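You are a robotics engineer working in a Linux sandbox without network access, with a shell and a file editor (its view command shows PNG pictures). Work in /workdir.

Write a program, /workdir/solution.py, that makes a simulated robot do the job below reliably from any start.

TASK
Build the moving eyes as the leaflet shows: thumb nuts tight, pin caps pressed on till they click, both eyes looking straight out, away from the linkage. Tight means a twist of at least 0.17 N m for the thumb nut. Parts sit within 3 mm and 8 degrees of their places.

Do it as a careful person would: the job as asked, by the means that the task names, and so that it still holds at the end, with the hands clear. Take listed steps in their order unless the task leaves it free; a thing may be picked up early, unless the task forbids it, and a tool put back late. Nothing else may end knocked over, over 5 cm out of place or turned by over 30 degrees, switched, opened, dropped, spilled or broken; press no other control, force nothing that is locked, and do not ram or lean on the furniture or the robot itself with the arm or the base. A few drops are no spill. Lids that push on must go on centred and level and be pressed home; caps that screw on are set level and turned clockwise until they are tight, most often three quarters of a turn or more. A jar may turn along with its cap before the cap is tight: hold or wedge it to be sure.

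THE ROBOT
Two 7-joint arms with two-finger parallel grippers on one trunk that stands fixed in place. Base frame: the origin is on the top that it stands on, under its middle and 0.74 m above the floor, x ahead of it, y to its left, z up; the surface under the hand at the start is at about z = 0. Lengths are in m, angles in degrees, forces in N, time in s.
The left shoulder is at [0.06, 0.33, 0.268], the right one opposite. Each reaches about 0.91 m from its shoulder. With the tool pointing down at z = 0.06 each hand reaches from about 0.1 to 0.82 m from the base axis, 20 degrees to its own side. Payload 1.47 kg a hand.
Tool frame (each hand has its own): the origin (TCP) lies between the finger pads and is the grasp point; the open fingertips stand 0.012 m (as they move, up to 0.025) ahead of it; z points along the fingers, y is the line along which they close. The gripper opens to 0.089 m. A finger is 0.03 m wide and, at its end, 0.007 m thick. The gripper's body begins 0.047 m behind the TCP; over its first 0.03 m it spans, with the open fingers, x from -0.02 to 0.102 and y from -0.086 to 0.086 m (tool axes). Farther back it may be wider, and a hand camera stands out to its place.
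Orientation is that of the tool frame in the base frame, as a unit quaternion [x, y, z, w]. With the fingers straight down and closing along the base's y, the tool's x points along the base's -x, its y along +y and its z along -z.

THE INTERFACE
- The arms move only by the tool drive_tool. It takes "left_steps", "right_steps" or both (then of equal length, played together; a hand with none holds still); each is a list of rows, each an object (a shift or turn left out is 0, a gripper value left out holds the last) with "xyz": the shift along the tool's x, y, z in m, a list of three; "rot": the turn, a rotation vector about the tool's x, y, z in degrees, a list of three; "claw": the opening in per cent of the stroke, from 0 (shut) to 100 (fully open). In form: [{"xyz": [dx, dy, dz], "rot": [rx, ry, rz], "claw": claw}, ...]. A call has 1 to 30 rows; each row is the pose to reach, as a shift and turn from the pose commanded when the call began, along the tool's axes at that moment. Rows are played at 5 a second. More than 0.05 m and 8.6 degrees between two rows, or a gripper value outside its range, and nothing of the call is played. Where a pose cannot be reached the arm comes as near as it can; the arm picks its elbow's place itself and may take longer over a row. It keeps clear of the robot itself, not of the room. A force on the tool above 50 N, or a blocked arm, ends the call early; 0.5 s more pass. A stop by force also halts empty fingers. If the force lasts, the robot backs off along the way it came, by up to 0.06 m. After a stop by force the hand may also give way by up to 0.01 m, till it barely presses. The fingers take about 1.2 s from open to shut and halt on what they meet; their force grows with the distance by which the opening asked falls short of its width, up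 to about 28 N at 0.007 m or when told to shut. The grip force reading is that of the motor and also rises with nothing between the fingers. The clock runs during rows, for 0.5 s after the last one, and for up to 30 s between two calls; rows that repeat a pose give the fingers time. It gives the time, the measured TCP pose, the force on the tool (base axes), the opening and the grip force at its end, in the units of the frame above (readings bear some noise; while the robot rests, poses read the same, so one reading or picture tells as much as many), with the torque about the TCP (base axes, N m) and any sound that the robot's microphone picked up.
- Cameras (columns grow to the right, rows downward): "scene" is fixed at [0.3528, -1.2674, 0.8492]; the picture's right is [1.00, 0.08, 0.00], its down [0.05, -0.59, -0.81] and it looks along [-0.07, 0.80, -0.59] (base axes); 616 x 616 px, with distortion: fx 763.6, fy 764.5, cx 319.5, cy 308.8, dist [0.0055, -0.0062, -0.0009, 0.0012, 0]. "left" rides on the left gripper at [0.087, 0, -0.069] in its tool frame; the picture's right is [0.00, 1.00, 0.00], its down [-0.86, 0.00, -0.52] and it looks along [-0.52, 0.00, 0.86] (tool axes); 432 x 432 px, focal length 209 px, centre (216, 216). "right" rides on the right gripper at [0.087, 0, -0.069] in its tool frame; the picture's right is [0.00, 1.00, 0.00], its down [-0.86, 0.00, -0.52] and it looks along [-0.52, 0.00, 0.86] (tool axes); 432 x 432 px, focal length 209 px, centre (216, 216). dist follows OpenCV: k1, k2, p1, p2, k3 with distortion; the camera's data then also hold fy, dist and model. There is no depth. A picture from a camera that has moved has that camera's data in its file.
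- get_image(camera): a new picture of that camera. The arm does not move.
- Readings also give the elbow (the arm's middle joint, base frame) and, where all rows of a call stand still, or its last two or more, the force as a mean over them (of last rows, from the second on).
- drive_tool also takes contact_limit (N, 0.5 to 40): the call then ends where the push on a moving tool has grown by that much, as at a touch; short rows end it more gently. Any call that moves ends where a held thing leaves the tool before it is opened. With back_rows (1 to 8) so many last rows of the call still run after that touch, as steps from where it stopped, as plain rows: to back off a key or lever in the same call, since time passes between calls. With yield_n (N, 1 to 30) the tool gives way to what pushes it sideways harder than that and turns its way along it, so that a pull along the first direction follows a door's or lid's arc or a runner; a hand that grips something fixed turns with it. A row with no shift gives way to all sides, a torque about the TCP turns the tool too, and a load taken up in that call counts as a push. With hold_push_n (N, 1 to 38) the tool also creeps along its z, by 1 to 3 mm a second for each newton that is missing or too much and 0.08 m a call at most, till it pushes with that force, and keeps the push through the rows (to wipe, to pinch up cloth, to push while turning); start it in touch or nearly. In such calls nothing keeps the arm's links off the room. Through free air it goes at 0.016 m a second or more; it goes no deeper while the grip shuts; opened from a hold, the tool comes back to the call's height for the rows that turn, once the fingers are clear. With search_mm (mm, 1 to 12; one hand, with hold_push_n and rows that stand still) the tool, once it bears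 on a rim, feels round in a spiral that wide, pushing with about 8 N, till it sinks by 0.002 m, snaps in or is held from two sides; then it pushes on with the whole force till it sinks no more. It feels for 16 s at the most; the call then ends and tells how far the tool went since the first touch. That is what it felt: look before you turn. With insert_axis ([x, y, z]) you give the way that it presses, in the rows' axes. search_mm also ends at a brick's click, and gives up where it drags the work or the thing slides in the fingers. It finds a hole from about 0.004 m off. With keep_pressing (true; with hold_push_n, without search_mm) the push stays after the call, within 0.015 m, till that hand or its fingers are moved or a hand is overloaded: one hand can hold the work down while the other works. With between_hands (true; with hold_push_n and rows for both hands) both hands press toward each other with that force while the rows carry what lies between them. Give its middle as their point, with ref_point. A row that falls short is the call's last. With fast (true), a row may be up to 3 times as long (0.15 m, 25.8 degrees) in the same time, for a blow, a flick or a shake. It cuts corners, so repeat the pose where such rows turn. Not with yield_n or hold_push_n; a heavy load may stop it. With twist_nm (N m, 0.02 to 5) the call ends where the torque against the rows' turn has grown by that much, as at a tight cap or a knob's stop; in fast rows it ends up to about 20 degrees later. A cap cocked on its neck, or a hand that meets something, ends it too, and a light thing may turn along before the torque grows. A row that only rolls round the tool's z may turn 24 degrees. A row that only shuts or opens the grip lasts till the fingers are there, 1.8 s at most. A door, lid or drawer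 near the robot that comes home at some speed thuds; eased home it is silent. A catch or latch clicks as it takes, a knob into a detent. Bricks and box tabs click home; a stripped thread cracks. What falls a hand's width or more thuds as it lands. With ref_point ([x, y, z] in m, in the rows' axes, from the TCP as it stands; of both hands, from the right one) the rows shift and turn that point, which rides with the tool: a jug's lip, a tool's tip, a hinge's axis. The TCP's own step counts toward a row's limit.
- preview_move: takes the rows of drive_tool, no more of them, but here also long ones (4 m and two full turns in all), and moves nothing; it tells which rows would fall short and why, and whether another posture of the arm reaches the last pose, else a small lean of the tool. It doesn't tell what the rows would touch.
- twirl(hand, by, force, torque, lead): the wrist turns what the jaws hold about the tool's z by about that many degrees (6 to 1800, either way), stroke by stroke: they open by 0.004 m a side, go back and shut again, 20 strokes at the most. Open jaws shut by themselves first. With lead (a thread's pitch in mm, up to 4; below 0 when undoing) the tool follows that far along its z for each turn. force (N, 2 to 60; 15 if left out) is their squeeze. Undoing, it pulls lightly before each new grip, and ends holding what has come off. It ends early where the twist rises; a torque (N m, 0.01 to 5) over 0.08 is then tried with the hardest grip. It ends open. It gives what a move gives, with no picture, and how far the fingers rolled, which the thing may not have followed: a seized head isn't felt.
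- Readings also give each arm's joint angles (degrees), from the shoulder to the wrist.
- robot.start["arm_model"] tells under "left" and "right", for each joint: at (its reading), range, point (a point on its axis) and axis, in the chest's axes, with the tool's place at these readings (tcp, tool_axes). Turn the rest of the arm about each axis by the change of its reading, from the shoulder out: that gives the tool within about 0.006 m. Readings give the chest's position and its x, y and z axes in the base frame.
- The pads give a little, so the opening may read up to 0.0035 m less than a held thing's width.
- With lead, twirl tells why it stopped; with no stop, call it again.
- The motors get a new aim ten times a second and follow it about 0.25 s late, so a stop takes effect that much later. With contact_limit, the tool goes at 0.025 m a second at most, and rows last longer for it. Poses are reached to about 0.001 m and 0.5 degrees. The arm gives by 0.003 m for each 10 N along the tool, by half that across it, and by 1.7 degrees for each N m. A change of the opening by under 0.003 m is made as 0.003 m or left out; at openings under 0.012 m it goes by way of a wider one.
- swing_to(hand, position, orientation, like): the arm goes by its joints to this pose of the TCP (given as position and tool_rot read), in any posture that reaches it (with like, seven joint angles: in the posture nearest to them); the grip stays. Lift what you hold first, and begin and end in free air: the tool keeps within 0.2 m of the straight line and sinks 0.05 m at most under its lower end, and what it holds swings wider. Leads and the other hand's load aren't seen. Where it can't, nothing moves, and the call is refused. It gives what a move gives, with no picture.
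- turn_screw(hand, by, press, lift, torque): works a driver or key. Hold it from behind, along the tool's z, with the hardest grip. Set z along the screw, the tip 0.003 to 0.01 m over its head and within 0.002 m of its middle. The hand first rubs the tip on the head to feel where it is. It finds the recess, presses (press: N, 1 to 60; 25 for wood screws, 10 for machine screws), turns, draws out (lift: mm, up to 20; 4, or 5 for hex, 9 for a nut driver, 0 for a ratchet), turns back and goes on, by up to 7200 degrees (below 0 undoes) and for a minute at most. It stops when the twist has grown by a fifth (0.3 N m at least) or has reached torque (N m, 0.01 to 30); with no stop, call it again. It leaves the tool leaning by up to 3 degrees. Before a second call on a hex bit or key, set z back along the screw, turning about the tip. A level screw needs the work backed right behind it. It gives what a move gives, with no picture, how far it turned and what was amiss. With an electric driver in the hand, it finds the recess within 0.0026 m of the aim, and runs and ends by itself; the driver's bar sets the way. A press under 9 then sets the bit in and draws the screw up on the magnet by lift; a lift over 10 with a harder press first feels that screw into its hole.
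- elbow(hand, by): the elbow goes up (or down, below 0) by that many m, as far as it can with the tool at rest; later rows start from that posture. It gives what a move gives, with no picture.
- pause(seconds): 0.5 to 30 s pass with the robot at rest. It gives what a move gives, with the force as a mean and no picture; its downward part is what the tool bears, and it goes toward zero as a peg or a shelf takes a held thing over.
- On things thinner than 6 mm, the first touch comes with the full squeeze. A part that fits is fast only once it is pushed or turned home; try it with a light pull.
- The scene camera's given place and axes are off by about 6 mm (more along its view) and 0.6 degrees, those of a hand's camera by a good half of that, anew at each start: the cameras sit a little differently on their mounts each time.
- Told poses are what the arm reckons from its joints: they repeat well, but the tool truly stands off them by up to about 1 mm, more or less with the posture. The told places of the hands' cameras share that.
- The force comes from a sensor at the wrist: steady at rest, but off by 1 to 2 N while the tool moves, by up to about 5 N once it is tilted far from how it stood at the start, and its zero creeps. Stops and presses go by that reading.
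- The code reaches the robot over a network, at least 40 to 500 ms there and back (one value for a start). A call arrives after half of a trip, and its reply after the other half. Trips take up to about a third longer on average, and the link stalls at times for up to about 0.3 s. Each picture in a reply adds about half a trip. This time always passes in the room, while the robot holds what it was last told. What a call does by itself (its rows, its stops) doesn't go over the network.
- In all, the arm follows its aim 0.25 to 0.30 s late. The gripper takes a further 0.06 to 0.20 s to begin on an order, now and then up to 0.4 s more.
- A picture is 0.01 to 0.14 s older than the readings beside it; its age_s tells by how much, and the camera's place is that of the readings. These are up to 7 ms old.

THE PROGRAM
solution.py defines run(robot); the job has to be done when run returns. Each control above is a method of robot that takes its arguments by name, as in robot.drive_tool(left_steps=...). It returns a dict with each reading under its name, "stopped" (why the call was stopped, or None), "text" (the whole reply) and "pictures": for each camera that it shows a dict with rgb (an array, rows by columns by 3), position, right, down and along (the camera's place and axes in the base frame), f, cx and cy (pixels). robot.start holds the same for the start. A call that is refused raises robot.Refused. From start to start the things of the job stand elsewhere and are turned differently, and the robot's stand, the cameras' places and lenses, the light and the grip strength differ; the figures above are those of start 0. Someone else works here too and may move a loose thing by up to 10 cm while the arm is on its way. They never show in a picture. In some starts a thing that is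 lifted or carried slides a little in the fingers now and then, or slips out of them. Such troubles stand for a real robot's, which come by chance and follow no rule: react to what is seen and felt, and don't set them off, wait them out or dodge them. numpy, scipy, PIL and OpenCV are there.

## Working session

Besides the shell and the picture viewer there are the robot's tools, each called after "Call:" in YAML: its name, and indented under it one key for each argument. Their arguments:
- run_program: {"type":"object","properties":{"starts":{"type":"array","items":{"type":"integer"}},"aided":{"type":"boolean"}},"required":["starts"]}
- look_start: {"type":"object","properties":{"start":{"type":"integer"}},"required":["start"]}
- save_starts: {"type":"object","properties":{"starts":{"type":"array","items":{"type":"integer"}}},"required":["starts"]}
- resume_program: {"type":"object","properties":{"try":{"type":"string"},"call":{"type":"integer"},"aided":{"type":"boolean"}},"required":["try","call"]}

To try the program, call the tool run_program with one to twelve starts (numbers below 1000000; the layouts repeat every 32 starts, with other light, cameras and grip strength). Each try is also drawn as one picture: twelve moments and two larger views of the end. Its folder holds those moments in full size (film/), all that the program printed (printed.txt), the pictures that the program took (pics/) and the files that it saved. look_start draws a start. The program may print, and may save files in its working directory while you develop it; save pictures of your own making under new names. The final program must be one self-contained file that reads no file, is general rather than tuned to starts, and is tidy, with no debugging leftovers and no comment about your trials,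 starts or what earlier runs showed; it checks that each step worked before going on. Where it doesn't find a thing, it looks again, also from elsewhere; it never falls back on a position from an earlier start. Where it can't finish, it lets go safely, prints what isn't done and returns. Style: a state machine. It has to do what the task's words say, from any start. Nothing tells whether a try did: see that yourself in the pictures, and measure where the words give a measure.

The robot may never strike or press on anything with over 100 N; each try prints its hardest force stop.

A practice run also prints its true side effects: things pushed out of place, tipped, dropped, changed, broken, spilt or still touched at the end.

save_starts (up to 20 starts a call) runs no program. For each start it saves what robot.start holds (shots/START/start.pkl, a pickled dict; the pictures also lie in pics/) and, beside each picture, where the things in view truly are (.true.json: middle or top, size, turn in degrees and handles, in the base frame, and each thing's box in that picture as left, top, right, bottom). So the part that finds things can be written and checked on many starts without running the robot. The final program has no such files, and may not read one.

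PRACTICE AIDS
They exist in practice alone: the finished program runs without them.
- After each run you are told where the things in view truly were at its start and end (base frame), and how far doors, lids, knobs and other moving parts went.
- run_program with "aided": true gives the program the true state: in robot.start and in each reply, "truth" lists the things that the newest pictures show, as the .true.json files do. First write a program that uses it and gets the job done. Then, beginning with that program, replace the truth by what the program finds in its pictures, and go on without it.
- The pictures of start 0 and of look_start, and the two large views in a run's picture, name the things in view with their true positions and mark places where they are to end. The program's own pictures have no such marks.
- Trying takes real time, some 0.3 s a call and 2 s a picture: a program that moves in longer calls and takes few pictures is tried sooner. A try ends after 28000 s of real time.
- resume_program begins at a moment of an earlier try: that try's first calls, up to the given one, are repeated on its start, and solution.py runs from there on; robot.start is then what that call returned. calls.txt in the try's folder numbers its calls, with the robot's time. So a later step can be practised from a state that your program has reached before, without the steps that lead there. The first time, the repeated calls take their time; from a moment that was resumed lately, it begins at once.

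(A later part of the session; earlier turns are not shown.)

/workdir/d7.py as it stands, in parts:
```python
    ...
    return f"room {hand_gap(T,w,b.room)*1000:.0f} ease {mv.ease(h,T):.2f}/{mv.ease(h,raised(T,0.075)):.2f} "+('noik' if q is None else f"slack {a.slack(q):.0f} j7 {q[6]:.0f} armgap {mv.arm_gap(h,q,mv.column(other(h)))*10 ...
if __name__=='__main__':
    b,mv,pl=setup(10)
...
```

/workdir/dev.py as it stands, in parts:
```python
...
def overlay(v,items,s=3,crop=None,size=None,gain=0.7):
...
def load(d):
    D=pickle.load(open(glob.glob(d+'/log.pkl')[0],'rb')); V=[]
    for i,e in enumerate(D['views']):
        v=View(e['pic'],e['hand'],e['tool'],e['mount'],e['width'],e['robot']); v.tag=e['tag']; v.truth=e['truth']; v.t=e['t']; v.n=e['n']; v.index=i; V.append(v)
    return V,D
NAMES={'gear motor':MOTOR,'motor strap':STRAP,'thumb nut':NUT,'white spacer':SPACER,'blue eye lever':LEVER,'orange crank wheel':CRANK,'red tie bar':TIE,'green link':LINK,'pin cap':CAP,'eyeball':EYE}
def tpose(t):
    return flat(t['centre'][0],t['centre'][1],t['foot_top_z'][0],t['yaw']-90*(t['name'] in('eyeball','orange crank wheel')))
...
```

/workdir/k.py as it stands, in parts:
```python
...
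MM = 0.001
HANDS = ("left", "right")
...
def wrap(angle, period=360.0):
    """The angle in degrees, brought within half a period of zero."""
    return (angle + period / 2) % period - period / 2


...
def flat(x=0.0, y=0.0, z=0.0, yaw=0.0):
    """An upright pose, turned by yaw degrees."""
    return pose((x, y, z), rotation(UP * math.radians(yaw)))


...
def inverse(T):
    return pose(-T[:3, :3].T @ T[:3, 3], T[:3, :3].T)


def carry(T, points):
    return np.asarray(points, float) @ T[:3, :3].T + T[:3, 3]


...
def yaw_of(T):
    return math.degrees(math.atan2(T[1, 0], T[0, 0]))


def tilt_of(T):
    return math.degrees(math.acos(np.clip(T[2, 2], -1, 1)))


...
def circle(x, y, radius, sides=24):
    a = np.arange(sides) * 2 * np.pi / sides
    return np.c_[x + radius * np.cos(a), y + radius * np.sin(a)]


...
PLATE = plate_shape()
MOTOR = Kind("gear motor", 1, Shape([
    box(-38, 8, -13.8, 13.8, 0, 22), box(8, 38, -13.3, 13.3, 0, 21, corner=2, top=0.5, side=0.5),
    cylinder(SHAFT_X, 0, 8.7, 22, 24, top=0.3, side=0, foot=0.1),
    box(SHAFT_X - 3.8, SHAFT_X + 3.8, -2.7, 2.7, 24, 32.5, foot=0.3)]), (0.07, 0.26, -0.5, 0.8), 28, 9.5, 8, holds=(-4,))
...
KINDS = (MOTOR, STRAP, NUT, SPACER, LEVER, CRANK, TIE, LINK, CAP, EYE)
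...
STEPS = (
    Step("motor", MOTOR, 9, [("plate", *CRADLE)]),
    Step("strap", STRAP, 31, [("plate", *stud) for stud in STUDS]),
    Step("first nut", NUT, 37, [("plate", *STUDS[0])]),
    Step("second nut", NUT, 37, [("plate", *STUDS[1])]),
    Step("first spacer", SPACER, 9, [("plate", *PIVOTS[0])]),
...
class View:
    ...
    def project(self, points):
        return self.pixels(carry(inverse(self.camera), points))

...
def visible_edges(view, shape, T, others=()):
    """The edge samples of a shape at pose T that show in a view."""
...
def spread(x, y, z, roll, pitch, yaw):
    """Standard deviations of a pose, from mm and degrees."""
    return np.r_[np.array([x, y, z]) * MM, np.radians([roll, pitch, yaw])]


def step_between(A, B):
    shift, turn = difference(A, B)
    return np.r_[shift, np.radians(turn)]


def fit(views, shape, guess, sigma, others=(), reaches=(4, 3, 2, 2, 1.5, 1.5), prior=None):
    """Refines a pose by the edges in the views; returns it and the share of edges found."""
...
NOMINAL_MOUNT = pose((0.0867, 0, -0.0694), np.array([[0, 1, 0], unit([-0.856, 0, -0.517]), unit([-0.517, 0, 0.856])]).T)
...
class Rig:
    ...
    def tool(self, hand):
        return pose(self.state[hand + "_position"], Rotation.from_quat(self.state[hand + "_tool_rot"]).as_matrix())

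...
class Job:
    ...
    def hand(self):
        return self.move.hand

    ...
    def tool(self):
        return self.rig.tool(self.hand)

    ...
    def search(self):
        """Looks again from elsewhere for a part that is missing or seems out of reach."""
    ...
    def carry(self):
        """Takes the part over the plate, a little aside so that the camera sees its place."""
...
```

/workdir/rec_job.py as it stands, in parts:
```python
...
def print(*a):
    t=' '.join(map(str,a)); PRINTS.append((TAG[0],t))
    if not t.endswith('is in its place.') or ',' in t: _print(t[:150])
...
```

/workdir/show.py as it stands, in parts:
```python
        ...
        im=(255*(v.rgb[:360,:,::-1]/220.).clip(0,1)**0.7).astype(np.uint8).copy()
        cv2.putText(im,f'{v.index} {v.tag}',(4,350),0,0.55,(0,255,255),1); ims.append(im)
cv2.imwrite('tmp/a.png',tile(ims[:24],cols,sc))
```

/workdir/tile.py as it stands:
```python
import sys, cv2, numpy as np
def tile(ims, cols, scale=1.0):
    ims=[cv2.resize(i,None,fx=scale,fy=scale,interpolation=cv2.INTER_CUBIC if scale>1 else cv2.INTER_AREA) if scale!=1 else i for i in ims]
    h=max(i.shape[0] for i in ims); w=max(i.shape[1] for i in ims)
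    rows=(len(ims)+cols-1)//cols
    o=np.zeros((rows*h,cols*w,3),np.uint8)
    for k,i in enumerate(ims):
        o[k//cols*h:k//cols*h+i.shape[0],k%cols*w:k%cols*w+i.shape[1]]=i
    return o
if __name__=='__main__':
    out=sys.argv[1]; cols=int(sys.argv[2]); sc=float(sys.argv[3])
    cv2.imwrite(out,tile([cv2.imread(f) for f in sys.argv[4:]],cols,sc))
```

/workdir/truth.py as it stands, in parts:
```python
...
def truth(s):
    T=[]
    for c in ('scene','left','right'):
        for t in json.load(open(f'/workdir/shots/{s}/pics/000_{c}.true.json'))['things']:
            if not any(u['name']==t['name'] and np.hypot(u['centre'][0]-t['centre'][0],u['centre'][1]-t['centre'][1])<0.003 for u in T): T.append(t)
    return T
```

View /workdir/tmp/a.png

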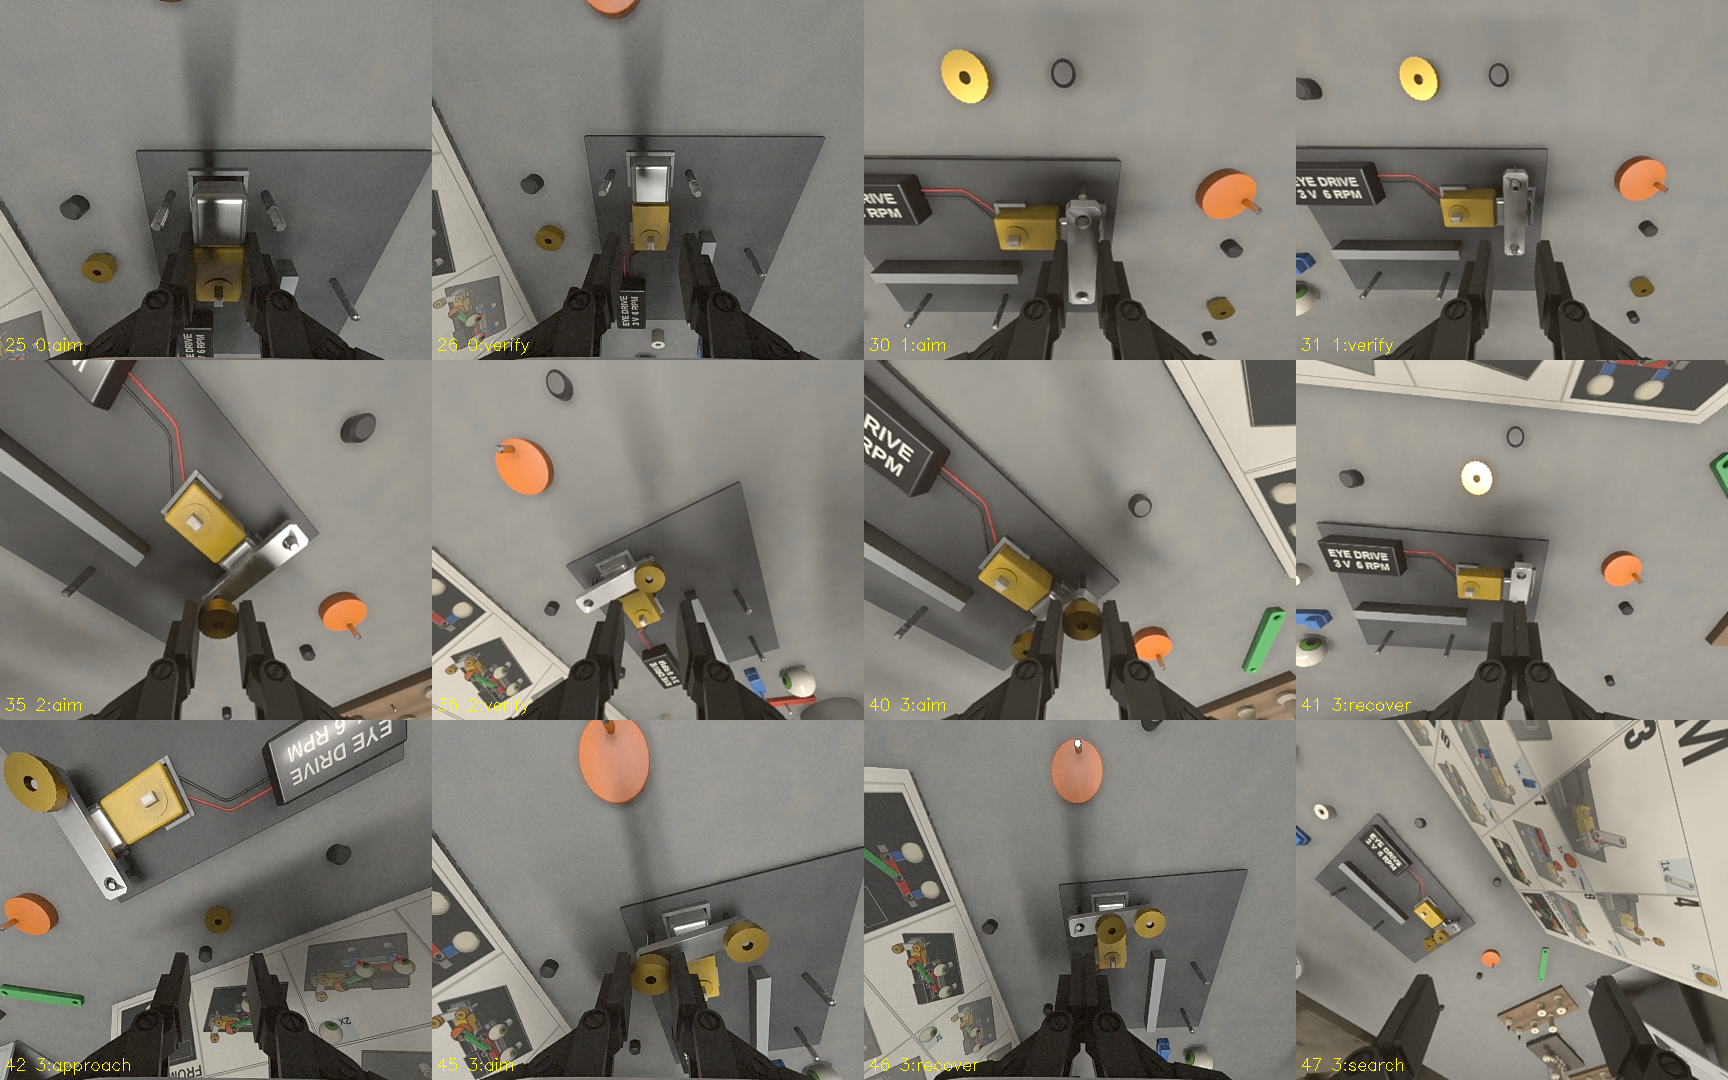

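```bash
cd /workdir && cat > err.py <<'EOF'
import sys,re
from dev import *
d=glob.glob('runs/'+sys.argv[1]+'*')[0]; V,D=load(d); pat=sys.argv[2]
KN={k.name:k for k in KINDS}
def after(i):
    # snapshot after view i was used
    for e in D['events']:
        if e['views']>i: return e['snap']
def nearest(v,kind,T):
    c=[t for t in v.truth or [] if NAMES.get(t['name']) is kind]
    if not c: return None
    t=min(c,key=lambda t:np.linalg.norm(np.array(t['centre'][:2])-T[:2,3])); return tpose(t)
def diff(A,B,per=360): return f"{(A[:3,3]-B[:3,3])*1000} {wrap(yaw_of(A)-yaw_of(B),per):.1f}"
np.set_printoptions(precision=1,suppress=True)
ims=[]
if __name__=='__main__':
  for v in V:
    if not re.search(pat,v.tag): continue
    s=after(v.index); out=f"{v.index} {v.tag} {v.hand[0]}"
    P=[tpose(t) for t in v.truth or [] if 'plate' in t['name']]
    if P: out+=f" plate {diff(s['plate'],P[0])} tilt{tilt_of(s['plate']):.2f}"
    items=[(PLATE,s['plate'])]
    if s['in_hand'] is not None:
        k=KN[s['move']['kind']]; T=v.tool@s['in_hand']; U=nearest(v,k,T); items=[(k.shape,T)]+items
        if U is not None: out+=f" | held {diff(T,U,360/len(k.like))} inhand {s['in_hand'][:3,3]*1000}"
    for name,T in s['fitted'].items():
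        st=[x for x in STEPS if x.name==name][0]; items.append((st.kind.shape,s['plate']@T))
        U=nearest(v,st.kind,s['plate']@T)
        if U is not None and (len(sys.argv)>3 and re.search(sys.argv[3],name)): out+=f" | {name} {diff(s['plate']@T,U,360/len(st.kind.like))}"
    print(out)
    im=overlay(v,items,s=4,crop='auto',size=400) if s['in_hand'] is not None else overlay(v,items,s=400/432)
    im=cv2.resize(im,(400,400)); cv2.putText(im,f'{v.index} {v.tag}',(4,390),0,0.55,(0,255,255),1); ims.append(im)
  cv2.imwrite('tmp/a.png',tile(ims[:15],5,1))
EOF
python3 err.py 019 'aim|carry'; python3 - <<'EOF'
from dev import *
V,D=load('runs/019_start18')
for h in HANDS: print(h,step_between(NOMINAL_MOUNT,D['events'][-1]['snap']['mounts'][h])*[1000,1000,1000,57.3,57.3,57.3])
for i in (36,41,46):
  print([ (t['name'],t['centre'],t['foot_top_z'],t['yaw']) for t in V[i].truth if t['name'] in('thumb nut','eye drive plate','motor strap','gear motor')])
EOF
```

```text
24 0:carry l plate [ 0.3 -0.4  0.2] -0.1 tilt0.03 | held [-0.7  0.8  0.2] -0.2 inhand [ 4.3 -0.2 34.5]
25 0:aim l plate [ 0.6 -0.6 -0.2] -0.0 tilt0.03 | held [-0.3  1.3 -0.3] 0.1 inhand [ 4.5 -0.3 34.7]
29 1:carry r plate [-1.3  0.9  0.4] -0.5 tilt0.09 | held [-1.3  0.2 -0.4] -0.1 inhand [-0.5 -0.5 27.6]
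30 1:aim r plate [-1.3  0.7  0.3] -0.6 tilt0.06 | held [-1.5 -0.1  0.2] -0.3 inhand [-0.3 -0.4 27.5]
34 2:carry r plate [-0.8  0.7  0.5] -0.5 tilt0.06 | held [-1.3 -0.6  0.3] -0.3 inhand [ 1.1 -0.3 29.5]
35 2:aim r plate [-0.8  0.3  0.2] -0.5 tilt0.01 | held [-1.  -0.  -0.1] 0.2 inhand [ 1.1 -0.4 29.6]
39 3:carry r plate [-1.8  1.2  0.2] -0.6 tilt0.03 | held [-0.8 -0.1 -0.8] -5.6 inhand [-0.6 -0.3 29.9]
40 3:aim r plate [-2.1  0.5  0. ] -0.6 tilt0.04 | held [-1.8  0.  -0.7] -5.7 inhand [-0.7 -0.3 30. ]
44 3:carry l plate [-0.3  0.2 -0.1] -0.1 tilt0.04 | held [0.2 0.2 0.1] 2.5 inhand [-0.5  0.1 29.5]
45 3:aim l plate [-0.4  0.  -0. ] -0.1 tilt0.05 | held [-0.1  0.5 -0.2] 2.0 inhand [-0.4  0.2 29.5]
left [-0.721  4.434 -4.346  0.075 -0.512 -0.27 ]
right [-0.852 -1.132 -6.385 -0.504 -0.471  0.057]
[('eye drive plate', [0.35, -0.144, 0.024], [0.0, 0.047], -45.0), ('gear motor', [0.421, -0.161, 0.026], [0.009, 0.042], -45.0), ('motor strap', [0.437, -0.178, 0.038], [0.026, 0.049], -135.0), ('thumb nut', [0.464, -0.372, 0.007], [0.0, 0.013], 149.0), ('thumb nut', [0.416, -0.199, 0.044], [0.037, 0.05], -140.0)]
[('eye drive plate', [0.35, -0.144, 0.024], [0.0, 0.047], -45.0), ('gear motor', [0.421, -0.161, 0.026], [0.009, 0.042], -45.0), ('motor strap', [0.437, -0.178, 0.038], [0.027, 0.049], -135.0), ('thumb nut', [0.477, -0.077, 0.007], [0.0, 0.013], 152.0), ('thumb nut', [0.416, -0.199, 0.044], [0.037, 0.05], -140.0)]
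[('eye drive plate', [0.35, -0.144, 0.024], [0.0, 0.047], -45.0), ('gear motor', [0.421, -0.161, 0.026], [0.009, 0.042], -45.0), ('motor strap', [0.438, -0.178, 0.038], [0.026, 0.049], -135.0), ('thumb nut', [0.439, -0.175, 0.049], [0.04, 0.058], -119.0), ('thumb nut', [0.416, -0.199, 0.044], [0.037, 0.05], -140.0)]
```

View /workdir/tmp/a.png

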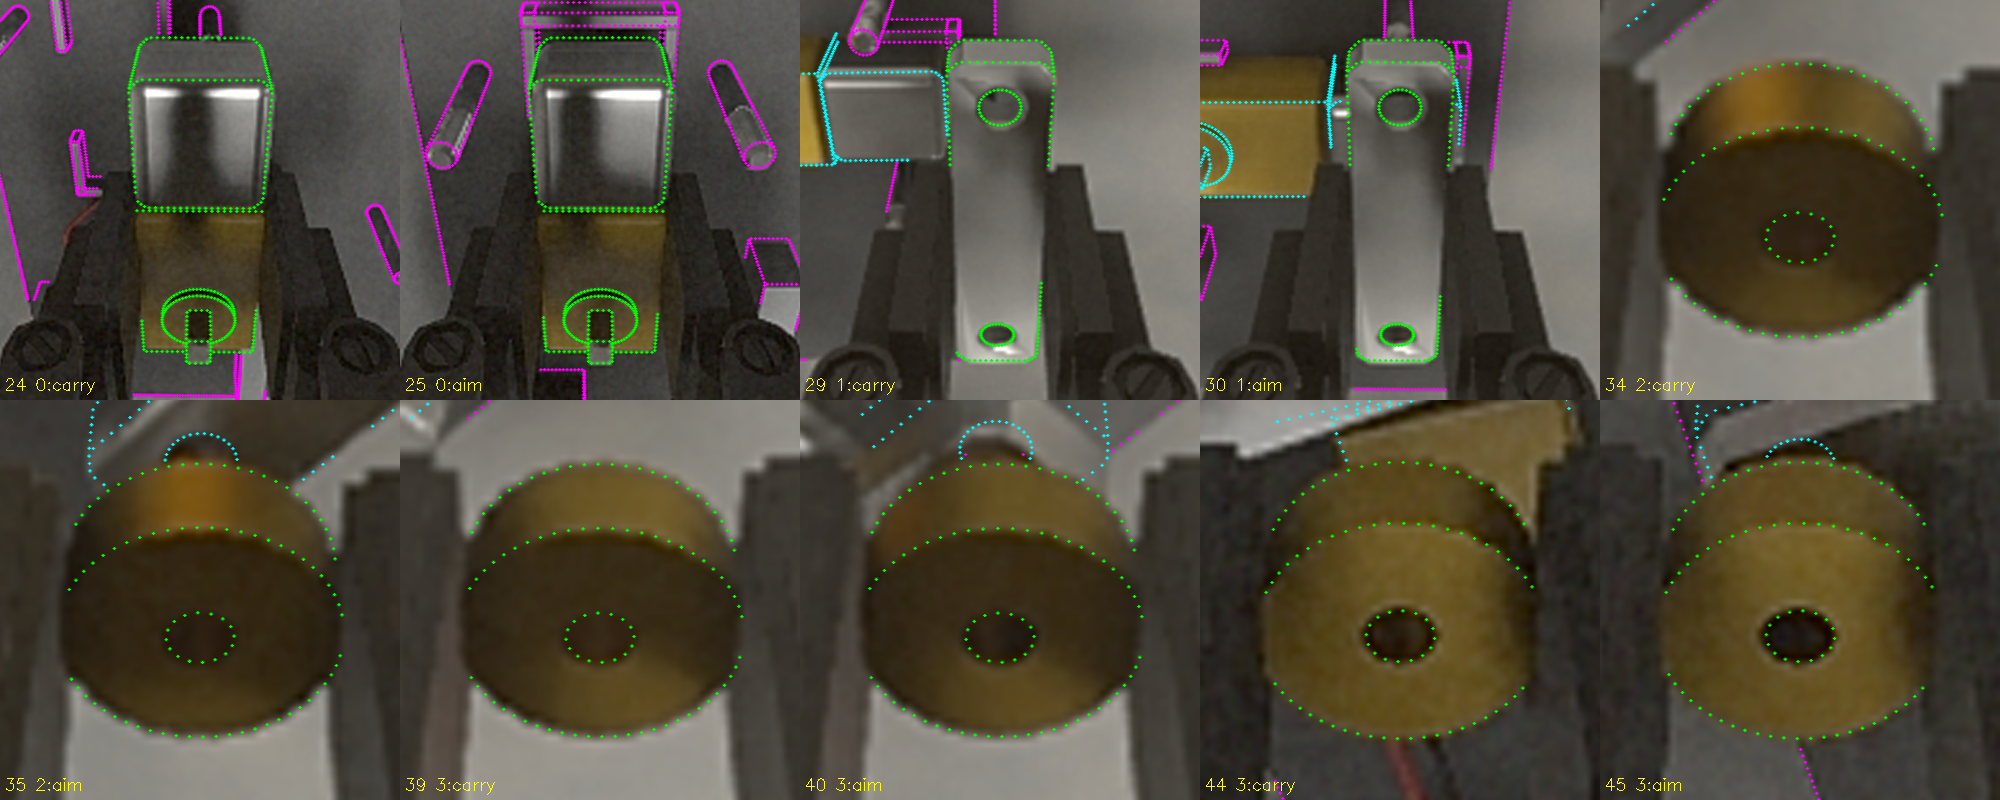

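```bash
cd /workdir && python3 - <<'EOF'
from dev import *
V,D=load('runs/019_start18')
for i in (26,31,34,35,36,39):
  print(i,[ (t['name'],t['centre'],t['foot_top_z'],t['size'] if 'size' in t else '') for t in V[i].truth if t['name'] in('thumb nut','motor strap','gear motor')])
print(V[36].truth[1]); print(D['start'].keys())
for c in D['calls'][133:136]: print(c[3]['text'][:420],'\n')
EOF
cat runs/016_start18/printed.txt | cut -c1-200 | head -40; ls runs/016_start18 start0 start0/pics; cat e6.py | head -60
```

```text
26 [('gear motor', [0.42, -0.161, 0.026], [0.009, 0.042], [0.076, 0.028, 0.033]), ('motor strap', [0.387, -0.466, 0.004], [0.0, 0.008], [0.078, 0.018, 0.008]), ('thumb nut', [0.464, -0.372, 0.007], [0.0, 0.013], [0.025, 0.025, 0.013]), ('thumb nut', [0.458, -0.063, 0.007], [0.0, 0.013], [0.025, 0.025, 0.013])]
31 [('gear motor', [0.421, -0.161, 0.026], [0.009, 0.042], [0.076, 0.028, 0.033]), ('motor strap', [0.437, -0.178, 0.035], [0.031, 0.039], [0.078, 0.018, 0.008]), ('thumb nut', [0.464, -0.372, 0.007], [0.0, 0.013], [0.025, 0.025, 0.013]), ('thumb nut', [0.458, -0.063, 0.007], [0.0, 0.013], [0.025, 0.025, 0.013])]
34 [('gear motor', [0.421, -0.161, 0.026], [0.009, 0.042], [0.076, 0.028, 0.033]), ('motor strap', [0.437, -0.178, 0.035], [0.031, 0.039], [0.078, 0.018, 0.008]), ('thumb nut', [0.464, -0.372, 0.007], [0.0, 0.013], [0.025, 0.025, 0.013]), ('thumb nut', [0.441, -0.2, 0.07], [0.063, 0.076], [0.025, 0.025, 0.013])]
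35 [('gear motor', [0.421, -0.161, 0.026], [0.009, 0.042], [0.076, 0.028, 0.033]), ('motor strap', [0.437, -0.178, 0.035], [0.031, 0.039], [0.078, 0.018, 0.008]), ('thumb nut', [0.464, -0.372, 0.007], [0.0, 0.013], [0.025, 0.025, 0.013]), ('thumb nut', [0.416, -0.198, 0.058], [0.051, 0.064], [0.025, 0.025, 0.013])]
36 [('gear motor', [0.421, -0.161, 0.026], [0.009, 0.042], [0.076, 0.028, 0.033]), ('motor strap', [0.437, -0.178, 0.038], [0.026, 0.049], [0.078, 0.018, 0.008]), ('thumb nut', [0.464, -0.372, 0.007], [0.0, 0.013], [0.025, 0.025, 0.013]), ('thumb nut', [0.416, -0.199, 0.044], [0.037, 0.05], [0.025, 0.025, 0.013])]
39 [('gear motor', [0.421, -0.161, 0.026], [0.009, 0.042], [0.076, 0.028, 0.033]), ('motor strap', [0.437, -0.178, 0.038], [0.026, 0.049], [0.078, 0.018, 0.008]), ('thumb nut', [0.486, -0.156, 0.072], [0.066, 0.079], [0.025, 0.025, 0.013]), ('thumb nut', [0.416, -0.199, 0.044], [0.037, 0.05], [0.025, 0.025, 0.013])]
{'name': 'white spacer', 'centre': [0.259, -0.016, 0.009], 'size': [0.018, 0.018, 0.018], 'yaw': 125.0, 'tilt': 0, 'foot_top_z': [0.0, 0.018]}
dict_keys(['stopped', 'text', 't', 'left_position', 'left_tool_rot', 'left_ft_force', 'left_torque', 'left_grip_width', 'left_gripper_force', 'left_joint angles', 'left_elbow', 'right_position', 'right_tool_rot', 'right_ft_force', 'right_torque', 'right_grip_width', 'right_gripper_force', 'right_joint angles', 'right_elbow', 'chest position', 'chest axes', 'truth', 'arm_model'])
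t: 269.5
left_position: [0.3118, 0.1852, 0.3599]
left_tool_rot: [0.966, -0.26, -0.001, 0.0]
left_ft_force: [0.2, 0.2, 0.0]
left_mean force: [0.2, 0.06, 0.04]
left_torque: [-0.03, 0.04, -0.01]
left_grip_width: 0.0357
left_gripper_force: 0.0
left_joint angles: [22.8, -36.1, 4.8, 127.0, 2.8, 89.0, -3.5]
left_elbow: [-0.0621, 0.3761, 0.536]
right_position: [0.4157, -0.1984, 0.0692]
right_tool_rot: [-0.707, 0.707, -0.002, 

t: 331.5
left_position: [0.3118, 0.1852, 0.3598]
left_tool_rot: [0.966, -0.26, -0.001, 0.0]
left_ft_force: [0.2, 0.2, 0.0]
left_mean force: [0.23, 0.07, -0.03]
left_torque: [-0.02, 0.04, -0.01]
left_grip_width: 0.0357
left_gripper_force: 0.1
left_joint angles: [22.8, -36.1, 4.8, 127.0, 2.8, 89.0, -3.5]
left_elbow: [-0.0621, 0.3761, 0.536]
right_position: [0.4159, -0.1987, 0.0665]
right_tool_rot: [-0.423, 0.906, 0.002 

t: 391.7
left_position: [0.3118, 0.1852, 0.3598]
left_tool_rot: [0.966, -0.26, -0.001, 0.0]
left_ft_force: [0.2, 0.1, 0.0]
left_mean force: [0.18, 0.1, -0.1]
left_torque: [-0.02, 0.04, -0.01]
left_grip_width: 0.0357
left_gripper_force: 0.0
left_joint angles: [22.8, -36.1, 4.8, 127.0, 2.8, 89.0, -3.5]
left_elbow: [-0.0621, 0.3761, 0.536]
right_position: [0.4158, -0.1979, 0.0658]
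right_tool_rot: [0.812, -0.583, -0.009, 

5 white spacer left call 0
   grip d [ 0.  -0.1  1.1] F [0.1, 0.5, -0.4] M [-0.07, 0.02, -0.01] w 0.0179  |  t 387.9
   hover truth err [-0.6  0.6  0. ] 0.0 0 ([0.35, -0.146, 0.024], -46.0)
   down d [ 0.1  0.4 33.1] F [-0.2, 0.4, 0.0] M [-0.05, 0.0, 0.01] w 0.0179 5 (left hand): the force on the tool changed by as much as w |  t 396.6
   search d [-0.3  0.9 -0.1] F [0.1, 0.6, 0.5] M [-0.01, 0.04, -0.01] w 0.0179 5 (left hand): it sank and bears again, or is held from two  | the left tool went since the first touch: [-0.0007, 0.0006
   open d [-0.2  0.7 -0.2] F [0.0, 0.1, -0.4] M [-0.01, 0.01, -0.01] w 0.026  |  t 402.1
   END [ 0.4 -0.4 -0. ] -1.0 0 [0.009, 0.027]
6 blue eye lever left call 23
   grip d [-0.3 -0.6  0.4] F [0.1, 0.5, -0.3] M [-0.06, 0.03, 0.0] w 0.0179  |  t 411.8
   hover truth err [-0.2 -0.5  0. ] 0.0 0 ([0.35, -0.146, 0.024], -46.0)
   down d [-0.3 -0.3  0.4] F [-0.1, 0.8, 0.1] M [-0.08, 0.01, -0.01] w 0.0179 9 (left hand): the force on the tool changed by as much as w |  t 422.2
   open d [-0.3 -0.3  0.4] F [-0.2, 0.3, -0.3] M [-0.03, -0.03, 0.0] w 0.0265  |  t 423.6
   END [-0.2 -0.5  0. ] 0.0 0 [0.027, 0.053]
7 blue eye lever right call 44
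   grip d [-1.  -0.2 -0.1] F [0.6, -0.3, 0.4] M [0.05, 0.08, 0.0] w 0.0179  |  t 444.2
   hover truth err [1.2 0.  0. ] 0.0 1 ([0.35, -0.146, 0.024], -46.0)
   down d [ 0.5 -0.4  0. ] F [0.5, 0.4, 1.7] M [0.01, 0.05, 0.0] w 0.0179 9 (right hand): the force on the tool changed by as much as  |  t 455.2
   open d [ 0.5 -0.4 -0.1] F [0.5, 0.1, 0.7] M [-0.01, 0.08, 0.0] w 0.0265  |  t 456.6
   END [0.2 0.  0. ] 0.0 0 [0.027, 0.053]
8 orange crank wheel right call 68
   grip d [0.  0.9 0.4] F [0.4, 0.1, 0.6] M [-0.01, 0.06, 0.0] w 0.0375  |  t 466.1
   hover truth err [-0.1 -0.3 -1. ] 0.0 0 ([0.35, -0.146, 0.024], -46.0)
   down d [0.2 0.8 9.2] F [0.6, -0.2, 0.9] M [-0.01, 0.08, 0.0] w 0.0375 3 (right hand): the force on the tool changed by as much as  |  t 475.4
   search d [-2.   2.6 -0.3] F [0.2, -0.2, 1.7] M [0.02, 0.06, 0.0] w 0.0375 5 (right hand): it sank and bears again, or is held from two | the right tool went since the first touch: [-0.0032, 0.0018,
   press d [-0.4  2.9 -3.8] F [-8.2, -5.7, 24.6] M [-0.28, 0.2, -0.09] w 0.0373  |  t 482.5
   open d [-0.5  3.  -3.8] F [0.6, 0.0, 0.6] M [0.01, 0.08, 0.0] w 0.0465  |  t 484.2
   END [-1.1  2.7  0. ] 3.0 0 [0.033, 0.061]
9 red tie bar left call 93
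   grip d [ 0.1 -0.1  0.1] F [0.3, 0.2, 0.3] M [0.01, 0.05, 0.0] w 0.0161  |  t 494.5
   hover truth err [-0.2 -0.4  0. ] 0.0 0 ([0.35, -0.146, 0.024], -46.0)
   down d [ 0.6 -0.7  0. ] F [-0.3, 0.5, 0.4] M [-0.05, -0.04, -0.01] w 0.0161 9 (left hand): the force on the tool changed by as much as w |  t 512.7
   open d [ 0.6 -0.8  0. ] F [-0.1, 0.2, -0.3] M [-0.03, -0.01, 0.0] w 0.0239  |  t 514.1
   END [ 0.8 -0.4  0. ] 0.0 0 [0.037, 0.061]
10 green link right call 118
   grip d [0.6 0.4 0.3] F [0.6, 0.0, 1.1] M [0.01, 0.07, 0.01] w 0.014  |  t 526.8
   hover truth err [ 0.6 -0.3  0. ] -0.1 0 ([0.35, -0.146, 0.024], -46.0)
   down d [0.2 0.7 0.2] F [0.8, 0.1, 1.9] M [0.03, 0.16, 0.04] w 0.014 9 (right hand): the force on the tool changed by as much as  |  t 540.6
   open d [ 1.  -0.1  0.3] F [2.1, 1.2, 0.6] M [0.05, 0.07, 0.01] w 0.0221  |  t 542.3
   END [ 0.6 -0.3  0. ] 1.9 0 [0.045, 0.053]
11 pin cap left call 142
runs/016_start18:
calls.txt
film
film.png
log.pkl
pics
printed.txt
solution.py

start0:
pics

start0/pics:
000_left.json
000_left.png
000_right.json
000_right.png
000_scene.json
000_scene.png
import time
def seen_cells(camera, cells, spheres, room):
    local=carry(inverse(camera),cells); uv=215.5+209*local[:,:2]/np.maximum(local[:,2:],1e-3)
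    ok=(uv[:,0]>15)&(uv[:,0]<416)&(uv[:,1]>15)&((uv[:,1]<250)|((uv[:,1]<335)&(np.abs(uv[:,0]-215.5)<70)))
    eye=camera[:3,3]; rays=cells-eye; d=np.linalg.norm(rays,axis=1); ok&=d<0.52
    u=rays/d[:,None]; off=spheres[0]-eye; al=u@off.T
    ok&=~(((off**2).sum(1)-al**2<(spheres[1]+0.01)**2)&(al>0)&(al<d[:,None])).any(1)
    return ok
@recorded
def run(robot):
    rig=Rig(robot); mv=Mover(rig); pts=[]
    for h in HANDS:
        V=[rig.view_of(h,robot.start['pictures'][h])]
        T=rig.tool(h); back=unit((rig.arms[h].shoulder-T[:3,3])*[1,1,0])
        for k in (1,2):
            rig.line(h,pose(back*0.022*k+UP*0.015*k)@T); V.append(rig.look(h))
        pts.append(corner_points(V))
    F,inl=leaning_plane(np.vstack(pts)); print('plane',len(inl),yaw_of(F),F[:3,3]); EXTRA['floor']=F; EXTRA['inl']=inl
    if len(inl)<20: return
    mv.room=[(board_shape(-2000,2000),F),(wall_shape(),F)]
    g=np.mgrid[-0.02:0.86:0.03,-0.7:0.71:0.03].reshape(2,-1).T; cells=np.c_[g,np.zeros(len(g))]
    loc=carry(inverse(F),cells); rr=np.array([np.linalg.norm(g-rig.arms[h].shoulder[:2],axis=1) for h in HANDS]).min(0)
    cells=cells[(loc[:,1]<0.08)&(rr<0.78)&(rr>0.09)&(loc[:,1]>-0.55)]
    left=np.ones(len(cells),bool); TAG[0]='survey'
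    for h in ('left','right'):
        arm=rig.arms[h]; rv=mv.column(other(h)); C=[]; t0=time.time()
        for r,b,y in itertools.product((0.3,0.43,0.56),range(-90,91,22),(45,110,180,250,315)):
            T=flat(*arm.shoulder[:2],0,b)@downward(r,0,0.30,y)
            if hand_gap(T,STROKE,mv.room)>0.025 and mv.ease(h,T)>0.4:
                inner=arm.spheres(arm.solve(T))[0]
                C.append((T,seen_cells(T@rig.mounts[h],cells,(np.vstack([rv[0],inner[0]]),np.r_[rv[1],inner[1]]),mv.room)))
        mine=(cells[:,1]>-0.0) if h=='left' else np.ones(len(cells),bool)
        for k in range(5):
            j=int(np.argmax([(s&left&mine).sum() for T,s in C])); T,s=C.pop(j)
            if (s&left&mine).sum()<6: break
            t0=time.time()
            try: mv.travel(h,T)
            except Trouble as e: print('TROUBLE',e); continue
            v=rig.look(h); left&=~seen_cells(v.camera,cells,v.robot,mv.room)
    print(left.sum(),len(cells),rig.state['t'])
```

```bash
cd /workdir && python3 - <<'EOF'
from dev import *
V,D=load('runs/019_start18')
for n in (133,134,135,136,157,158,181,182):
    c=D['calls'][n-1]; r=c[3]; h='left' if n>170 else 'right'
    print(n,c[1],r[h+'_joint angles'],{k:v for k,v in r.items() if not k.startswith(('left_','right_','chest')) and k not in('text','truth')}, r['text'].split('chest axes')[1][60:400].replace('\n',' | '))
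print([ (t['name'],t['yaw'],t['tilt']) for i in (35,36) for t in V[i].truth if t['name'] in('thumb nut','motor strap')])
EOF
grep -n twirl runs/01[5-7]*/calls.txt | head; python3 - <<'EOF'
import json,glob
f=glob.glob('/workdir/shots/*/pics/*scene*.true.json')[:1]; print(f); d=json.load(open(f[0])); print(type(d), (d if isinstance(d,list) else list(d.items()))[:2])
EOF
```

```text
133 drive_tool [-23.3, -1.3, 44.0, 147.4, 0.2, 33.2, -70.0] {'stopped': 'stopped in row 5 (right hand): it sank and bears again, or is held from two sides; the commanded pose is now the measured one', 't': 205.9, "right joints allow a turn about the tool's z of": [240.0, -100.0], 'the right tool went since the first touch': [-0.0002, 0.0007, -0.0013], 'stopped in row 5 (right hand)': 'it sank and bears again, or is held from two sides; the commanded pose is now the measured one'}  | stopped in row 5 (right hand): it sank and bears again, or is held from two sides; the commanded pose is now the measured one
134 twirl [1.8, 0.2, 18.7, 146.6, -1.1, 33.8, 111.4] {'stopped': None, 't': 269.5, 'fingers rolled': 1080.0, 'strokes': 7} s rolled: 1080.0 | strokes: 7
135 twirl [9.3, 0.9, 10.9, 146.2, 0.0, 34.0, 150.1] {'stopped': None, 't': 331.5, 'fingers rolled': 940.0, 'strokes': 6} s rolled: 940.0 | strokes: 6
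136 twirl [10.4, 1.0, 9.7, 146.2, 0.7, 33.9, 91.0] {'stopped': 'the twist at the wrist rose to the torque asked for', 't': 391.7, 'fingers rolled': 670.0, 'strokes': 6} s rolled: 670.0 | strokes: 6 | stopped: the twist at the wrist rose to the torque asked for
157 drive_tool [15.4, 7.7, 8.0, 135.7, -1.6, 36.6, -65.9] {'stopped': None, 't': 434.1, "right joints allow a turn about the tool's z of": [240.0, -110.0], 'the right tool went since the first touch': [-0.0006, -0.0021, -0.0016]} 
158 twirl [16.7, 8.7, 7.9, 134.9, -2.2, 36.9, -23.1] {'stopped': 'the grip shut on nothing', 't': 455.6, 'fingers rolled': 220.0, 'strokes': 2} s rolled: 220.0 | strokes: 2 | stopped: the grip shut on nothing
181 drive_tool [47.0, 41.6, 5.8, 83.2, -5.5, 55.1, -5.6] {'stopped': None, 't': 506.7, "left joints allow a turn about the tool's z of": [190.0, -200.0], 'the left tool went since the first touch': [-0.0003, -0.0081, -0.0019]} 
182 twirl [44.4, 41.0, 9.6, 83.4, -9.0, 56.8, 6.3] {'stopped': 'the grip shut on nothing', 't': 561.0, 'fingers rolled': 710.0, 'strokes': 5} s rolled: 710.0 | strokes: 5 | stopped: the grip shut on nothing
[('motor strap', -135.0, 0), ('thumb nut', 149.0, 0), ('thumb nut', 59.0, 1), ('motor strap', -135.0, 11), ('thumb nut', 149.0, 0), ('thumb nut', -140.0, 0)]
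runs/015_start18/calls.txt:67:67 147.4 s twirl
runs/015_start18/calls.txt:69:69 198.9 s twirl
runs/015_start18/calls.txt:71:71 251.0 s twirl
runs/015_start18/calls.txt:73:73 317.2 s twirl
runs/015_start18/calls.txt:96:96 344.4 s twirl
runs/016_start18/calls.txt:67:67 147.4 s twirl
runs/016_start18/calls.txt:69:69 198.9 s twirl
runs/016_start18/calls.txt:71:71 251.0 s twirl
runs/016_start18/calls.txt:73:73 317.2 s twirl
runs/016_start18/calls.txt:96:96 344.4 s twirl
['/workdir/shots/3/pics/000_scene.true.json']
<class 'dict'> [('time_s', 0.0), ('things', [{'name': 'eye drive plate', 'centre': [0.35, -0.144, 0.024], 'size': [0.225, 0.173, 0.047], 'yaw': -45.0, 'tilt': 0, 'foot_top_z': [0.0, 0.047], 'box': [196, 310, 348, 424]}, {'name': 'white spacer', 'centre': [0.189, 0.087, 0.009], 'size': [0.018, 0.018, 0.018], 'yaw': -19.0, 'tilt': 0, 'foot_top_z': [0.0, 0.018], 'box': [147, 454, 162, 472]}, {'name': 'blue eye lever', 'centre': [0.35, 0.235, 0.013], 'size': [0.063, 0.018, 0.026], 'yaw': -12.0, 'tilt': 0, 'foot_top_z': [0.0, 0.026], 'box': [37, 396, 55, 432]}, {'name': 'eyeball', 'centre': [0.091, -0.113, 0.017], 'size': [0.04, 0.04, 0.034], 'yaw': -4.0, 'tilt': 0, 'foot_top_z': [0.0, 0.034], 'box': [288, 461, 315, 490]}, {'name': 'white spacer', 'centre': [0.199, -0.156, 0.009], 'size': [0.018, 0.018, 0.018], 'yaw': 161.0, 'tilt': 0, 'foot_top_z': [0.0, 0.018], 'box': [302, 415, 314, 431]}, {'name': 'blue eye lever', 'centre': [0.209, -0.025, 0.013], 'size': [0.063, 0.018, 0.026], 'yaw': -141.0, 'tilt': 0, 'foot_top_z': [0.0, 0.026], 'box': [207, 423, 223, 445]}, {'name': 'eyeball', 'centre': [0.378, 0.012, 0.017], 'size': [0.04, 0.04, 0.034], 'yaw': 47.0, 'tilt': 0, 'foot_top_z': [0.0, 0.034], 'box': [168, 360, 193, 383]}, {'name': 'gear motor', 'centre': [0.313, -0.365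, 0.017], 'size': [0.076, 0.028, 0.033], 'yaw': -49.0, 'tilt': 0, 'foot_top_z': [0.0, 0.033], 'box': [385, 335, 418, 372]}, {'name': 'motor strap', 'centre': [0.19, -0.268, 0.004], 'size': [0.078, 0.018, 0.008], 'yaw': 133.0, 'tilt': 0, 'foot_top_z': [0.0, 0.008], 'box': [360, 396, 391, 432]}, {'name': 'orange crank wheel', 'centre': [0.61, -0.295, 0.014], 'size': [0.038, 0.038, 0.028], 'yaw': -54.0, 'tilt': 0, 'foot_top_z': [0.0, 0.028], 'box': [303, 265, 321, 280]}, {'name': 'red tie bar', 'centre': [0.151, -0.078, 0.012], 'size': [0.096, 0.016, 0.024], 'yaw': -64.0, 'tilt': 0, 'foot_top_z': [0.0, 0.024], 'box': [251, 438, 294, 474]}, {'name': 'green link', 'centre': [0.542, -0.123, 0.004], 'size': [0.093, 0.014, 0.008], 'yaw': 147.0, 'tilt': 0, 'foot_top_z': [0.0, 0.008]}, {'name': 'thumb nut', 'centre': [0.57, -0.219, 0.007], 'size': [0.025, 0.025, 0.013], 'yaw': -101.0, 'tilt': 0, 'foot_top_z': [0.0, 0.013], 'box': [274, 284, 288, 295]}, {'name': 'thumb nut', 'centre': [0.477, -0.234, 0.007], 'size': [0.025, 0.025, 0.013], 'yaw': 102.0, 'tilt': 0, 'foot_top_z': [0.0, 0.013], 'box': [296, 309, 309, 321]}, {'name': 'pin cap', 'centre': [0.269, 0.001, 0.007], 'size': [0.014, 0.014, 0.013], 'yaw': -174.0, 'tilt': 0, 'foot_top_z': [0.0, 0.013], 'box': [196, 411, 205, 423]}, {'name': 'pin cap', 'centre': [0.247, 0.187, 0.007], 'size': [0.014, 0.014, 0.013], 'yaw': 173.0, 'tilt': 0, 'foot_top_z': [0.0, 0.013], 'box': [77, 447, 88, 458]}])]
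```

```bash
cd /workdir && python3 - <<'EOF'
from dev import *
V,D=load('runs/019_start18')
for e in D['events']:
    if 'verify' in e['tag']:
        print({k:(T[:3,3]*1000).round(2).tolist()+[round(yaw_of(T),1)] for k,T in e['snap']['fitted'].items()})
E={e['tag']:e for e in D['events'][::-1]}
for tag in ('0:carry','0:aim','0:insert','0:verify'):
    s=E[tag]['snap']; print(tag,s['plate'][:3,3]*1000,yaw_of(s['plate']), None if s['in_hand'] is None else (inverse(s['plate'])@s['tools']['left']@s['in_hand'])[:3,3]*1000)
s=E['0:aim']['snap']; v=V[25]; ims=[]
def zoom(v,items,c,r=45):
    im=(255*(v.rgb[...,::-1]/200.).clip(0,1)**0.6).astype(np.uint8); sc=600/2/r; o=np.array(c)-r
    im=cv2.warpAffine(im,np.array([[sc,0,-sc*o[0]],[0,sc,-sc*o[1]]]),(600,600),flags=cv2.INTER_CUBIC)
    for k,(shape,T) in enumerate(items):
        for p in (v.project(carry(T,visible_edges(v,shape,T,items[:k]+items[k+1:])[:,:3]))-o)*sc: cv2.circle(im,(int(p[0]*8),int(p[1]*8)),8,[(0,255,0),(255,0,255),(255,255,0)][min(k,2)],-1,cv2.LINE_AA,3)
    return im
items=[(MOTOR.shape,v.tool@s['in_hand']),(PLATE,s['plate'])]
ims=[zoom(v,items,(218,190)),zoom(v,items,(218,285))]
s=E['0:verify']['snap']; ims.append(zoom(V[26],[(MOTOR.shape,s['plate']@s['fitted']['motor']),(PLATE,s['plate'])],(218,198),58))
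cv2.imwrite('tmp/a.png',tile(ims,3,1))
EOF
```

```text
{'motor': [62.08, 38.24, 9.0, 0.9]}
{'motor': [62.08, 38.24, 9.0, 0.9], 'strap': [85.39, 38.73, 31.0, -90.1]}
{'motor': [62.08, 38.24, 9.0, 0.9], 'strap': [85.39, 38.73, 31.0, -90.1], 'first nut': [84.1, 8.61, 37.0, -165.0]}
0:carry [ 350.291 -144.384    0.228] -45.08546941417042 [60.677 11.588 61.997]
0:aim [ 350.561 -144.634   -0.23 ] -45.04656712100901 [61.724 38.442 19.568]
0:insert [ 350.561 -144.634   -0.23 ] -45.04656712100901 [60.077 38.089  7.8  ]
0:verify [ 349.575 -143.758    0.023] -45.10982782355859 None
```

View /workdir/tmp/a.png

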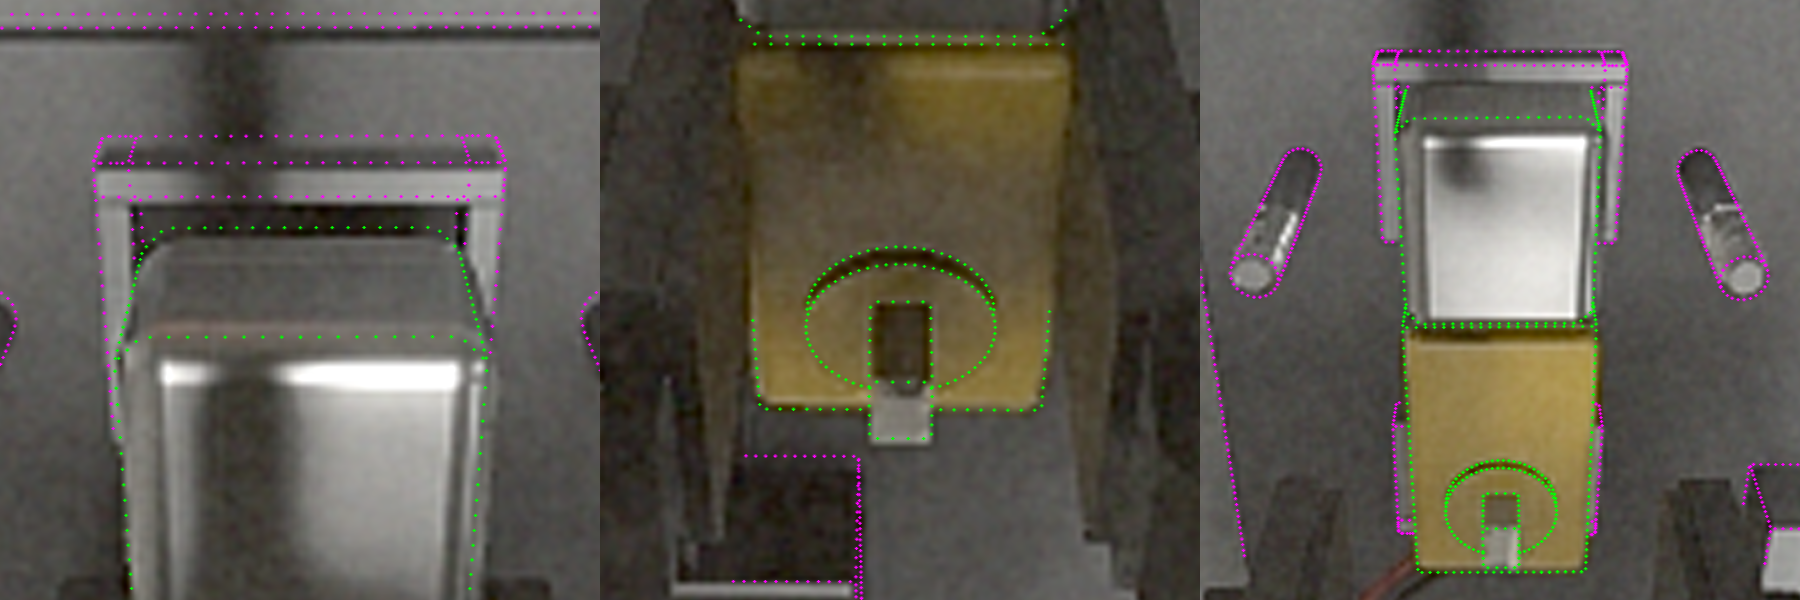

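```bash
cd /workdir && cat > d15.py <<'EOF'
import sys
from err import *
np.set_printoptions(precision=2,suppress=True)
P0=flat(0.35,-0.144,0,-45)
for v in V:
    if not re.search('carry|aim|verify',v.tag): continue
    s=after(v.index); held=[] if s['in_hand'] is None else [(KN[s['move']['kind']].shape,v.tool@s['in_hand'])]
    fitted={k:T for k,T in D['views'][v.index]['before']['fitted'].items()}
    others=held+[([x for x in STEPS if x.name==n][0].kind.shape,s['plate']@T) for n,T in fitted.items()]
    res=[]
    for dx,dy in itertools.product((-1.5,0,1.5),repeat=2):
        T,sup=fit([v],PLATE,s['plate']@flat(dx*MM,dy*MM),spread(3,3,0.7,0.15,0.15,2),others,(1.5,1.5,1,1,1,1),prior=flat(*s['plate'][:2,3],0,yaw_of(s['plate'])))
        res.append((sup,step_between(P0,T)*[1000,1000,1000,57.3,57.3,57.3]))
    res.sort(key=lambda r:-r[0])
    print(v.index,v.tag,v.hand[0],'was',(step_between(P0,s['plate'])*[1000,1000,1000,57.3,57.3,57.3]),'best %.3f'%res[0][0],res[0][1],'worst %.3f'%res[-1][0],res[-1][1][:3])
EOF
python3 d15.py 019 x
```

```text
24 0:carry l was [ 0.48 -0.07  0.23 -0.01  0.03 -0.09] best 0.871 [-0.57 -0.07  0.14 -0.   -0.02 -0.11] worst 0.325 [ 1.27 -1.11 -0.46]
25 0:aim l was [ 0.84 -0.05 -0.23  0.02 -0.02 -0.05] best 0.853 [-0.33 -0.03 -0.23 -0.   -0.01 -0.06] worst 0.236 [ 2.21 -1.21  0.01]
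26 0:verify l was [-0.47 -0.13  0.02 -0.01 -0.02 -0.11] best 0.805 [-0.48 -0.13  0.03 -0.   -0.02 -0.11] worst 0.320 [-1.75  0.84 -0.46]
29 1:carry r was [-1.55 -0.28  0.42 -0.07  0.05 -0.54] best 0.818 [-1.5  -0.26  0.45 -0.07  0.06 -0.56] worst 0.421 [-0.63 -1.93 -0.71]
30 1:aim r was [-1.47 -0.44  0.3  -0.05  0.03 -0.57] best 0.835 [-1.47 -0.44  0.3  -0.05  0.03 -0.57] worst 0.476 [-0.78 -2.32 -1.02]
31 1:verify r was [-1.43 -0.53  0.1  -0.    0.02 -0.65] best 0.803 [-1.43 -0.53  0.1  -0.    0.02 -0.65] worst 0.468 [-0.67 -1.95 -1.05]
34 2:carry r was [-1.04 -0.05  0.55  0.02  0.06 -0.52] best 0.874 [-1.04 -0.04  0.54  0.01  0.06 -0.52] worst 0.225 [-2.38  1.38  0.86]
35 2:aim r was [-0.79 -0.32  0.15 -0.01 -0.01 -0.48] best 0.859 [-0.77 -0.31  0.15 -0.01 -0.01 -0.49] worst 0.207 [-0.   1.1  0.4]
36 2:verify r was [ 0.49  0.39  0.04 -0.    0.05 -0.58] best 0.801 [-1.3   0.34 -0.06  0.02  0.02 -0.54] worst 0.379 [2.7  1.04 0.09]
39 3:carry r was [-2.16 -0.4   0.18  0.03 -0.02 -0.56] best 0.832 [-2.09 -0.49  0.04 -0.01 -0.02 -0.59] worst 0.451 [-3.85 -1.79 -0.6 ]
40 3:aim r was [-1.86 -1.11  0.02 -0.03 -0.03 -0.59] best 0.791 [-1.86 -1.12  0.01 -0.03 -0.03 -0.6 ] worst 0.425 [-3.81 -2.71 -0.93]
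44 3:carry l was [-0.34 -0.11 -0.1  -0.03 -0.02 -0.13] best 0.893 [-0.35 -0.11 -0.08 -0.03 -0.02 -0.12] worst 0.325 [-2.05  1.1  -0.13]
45 3:aim l was [-0.33 -0.28 -0.03  0.04  0.02 -0.14] best 0.906 [-0.33 -0.29 -0.03  0.05  0.02 -0.14] worst 0.376 [-2.57  0.22 -0.73]
```

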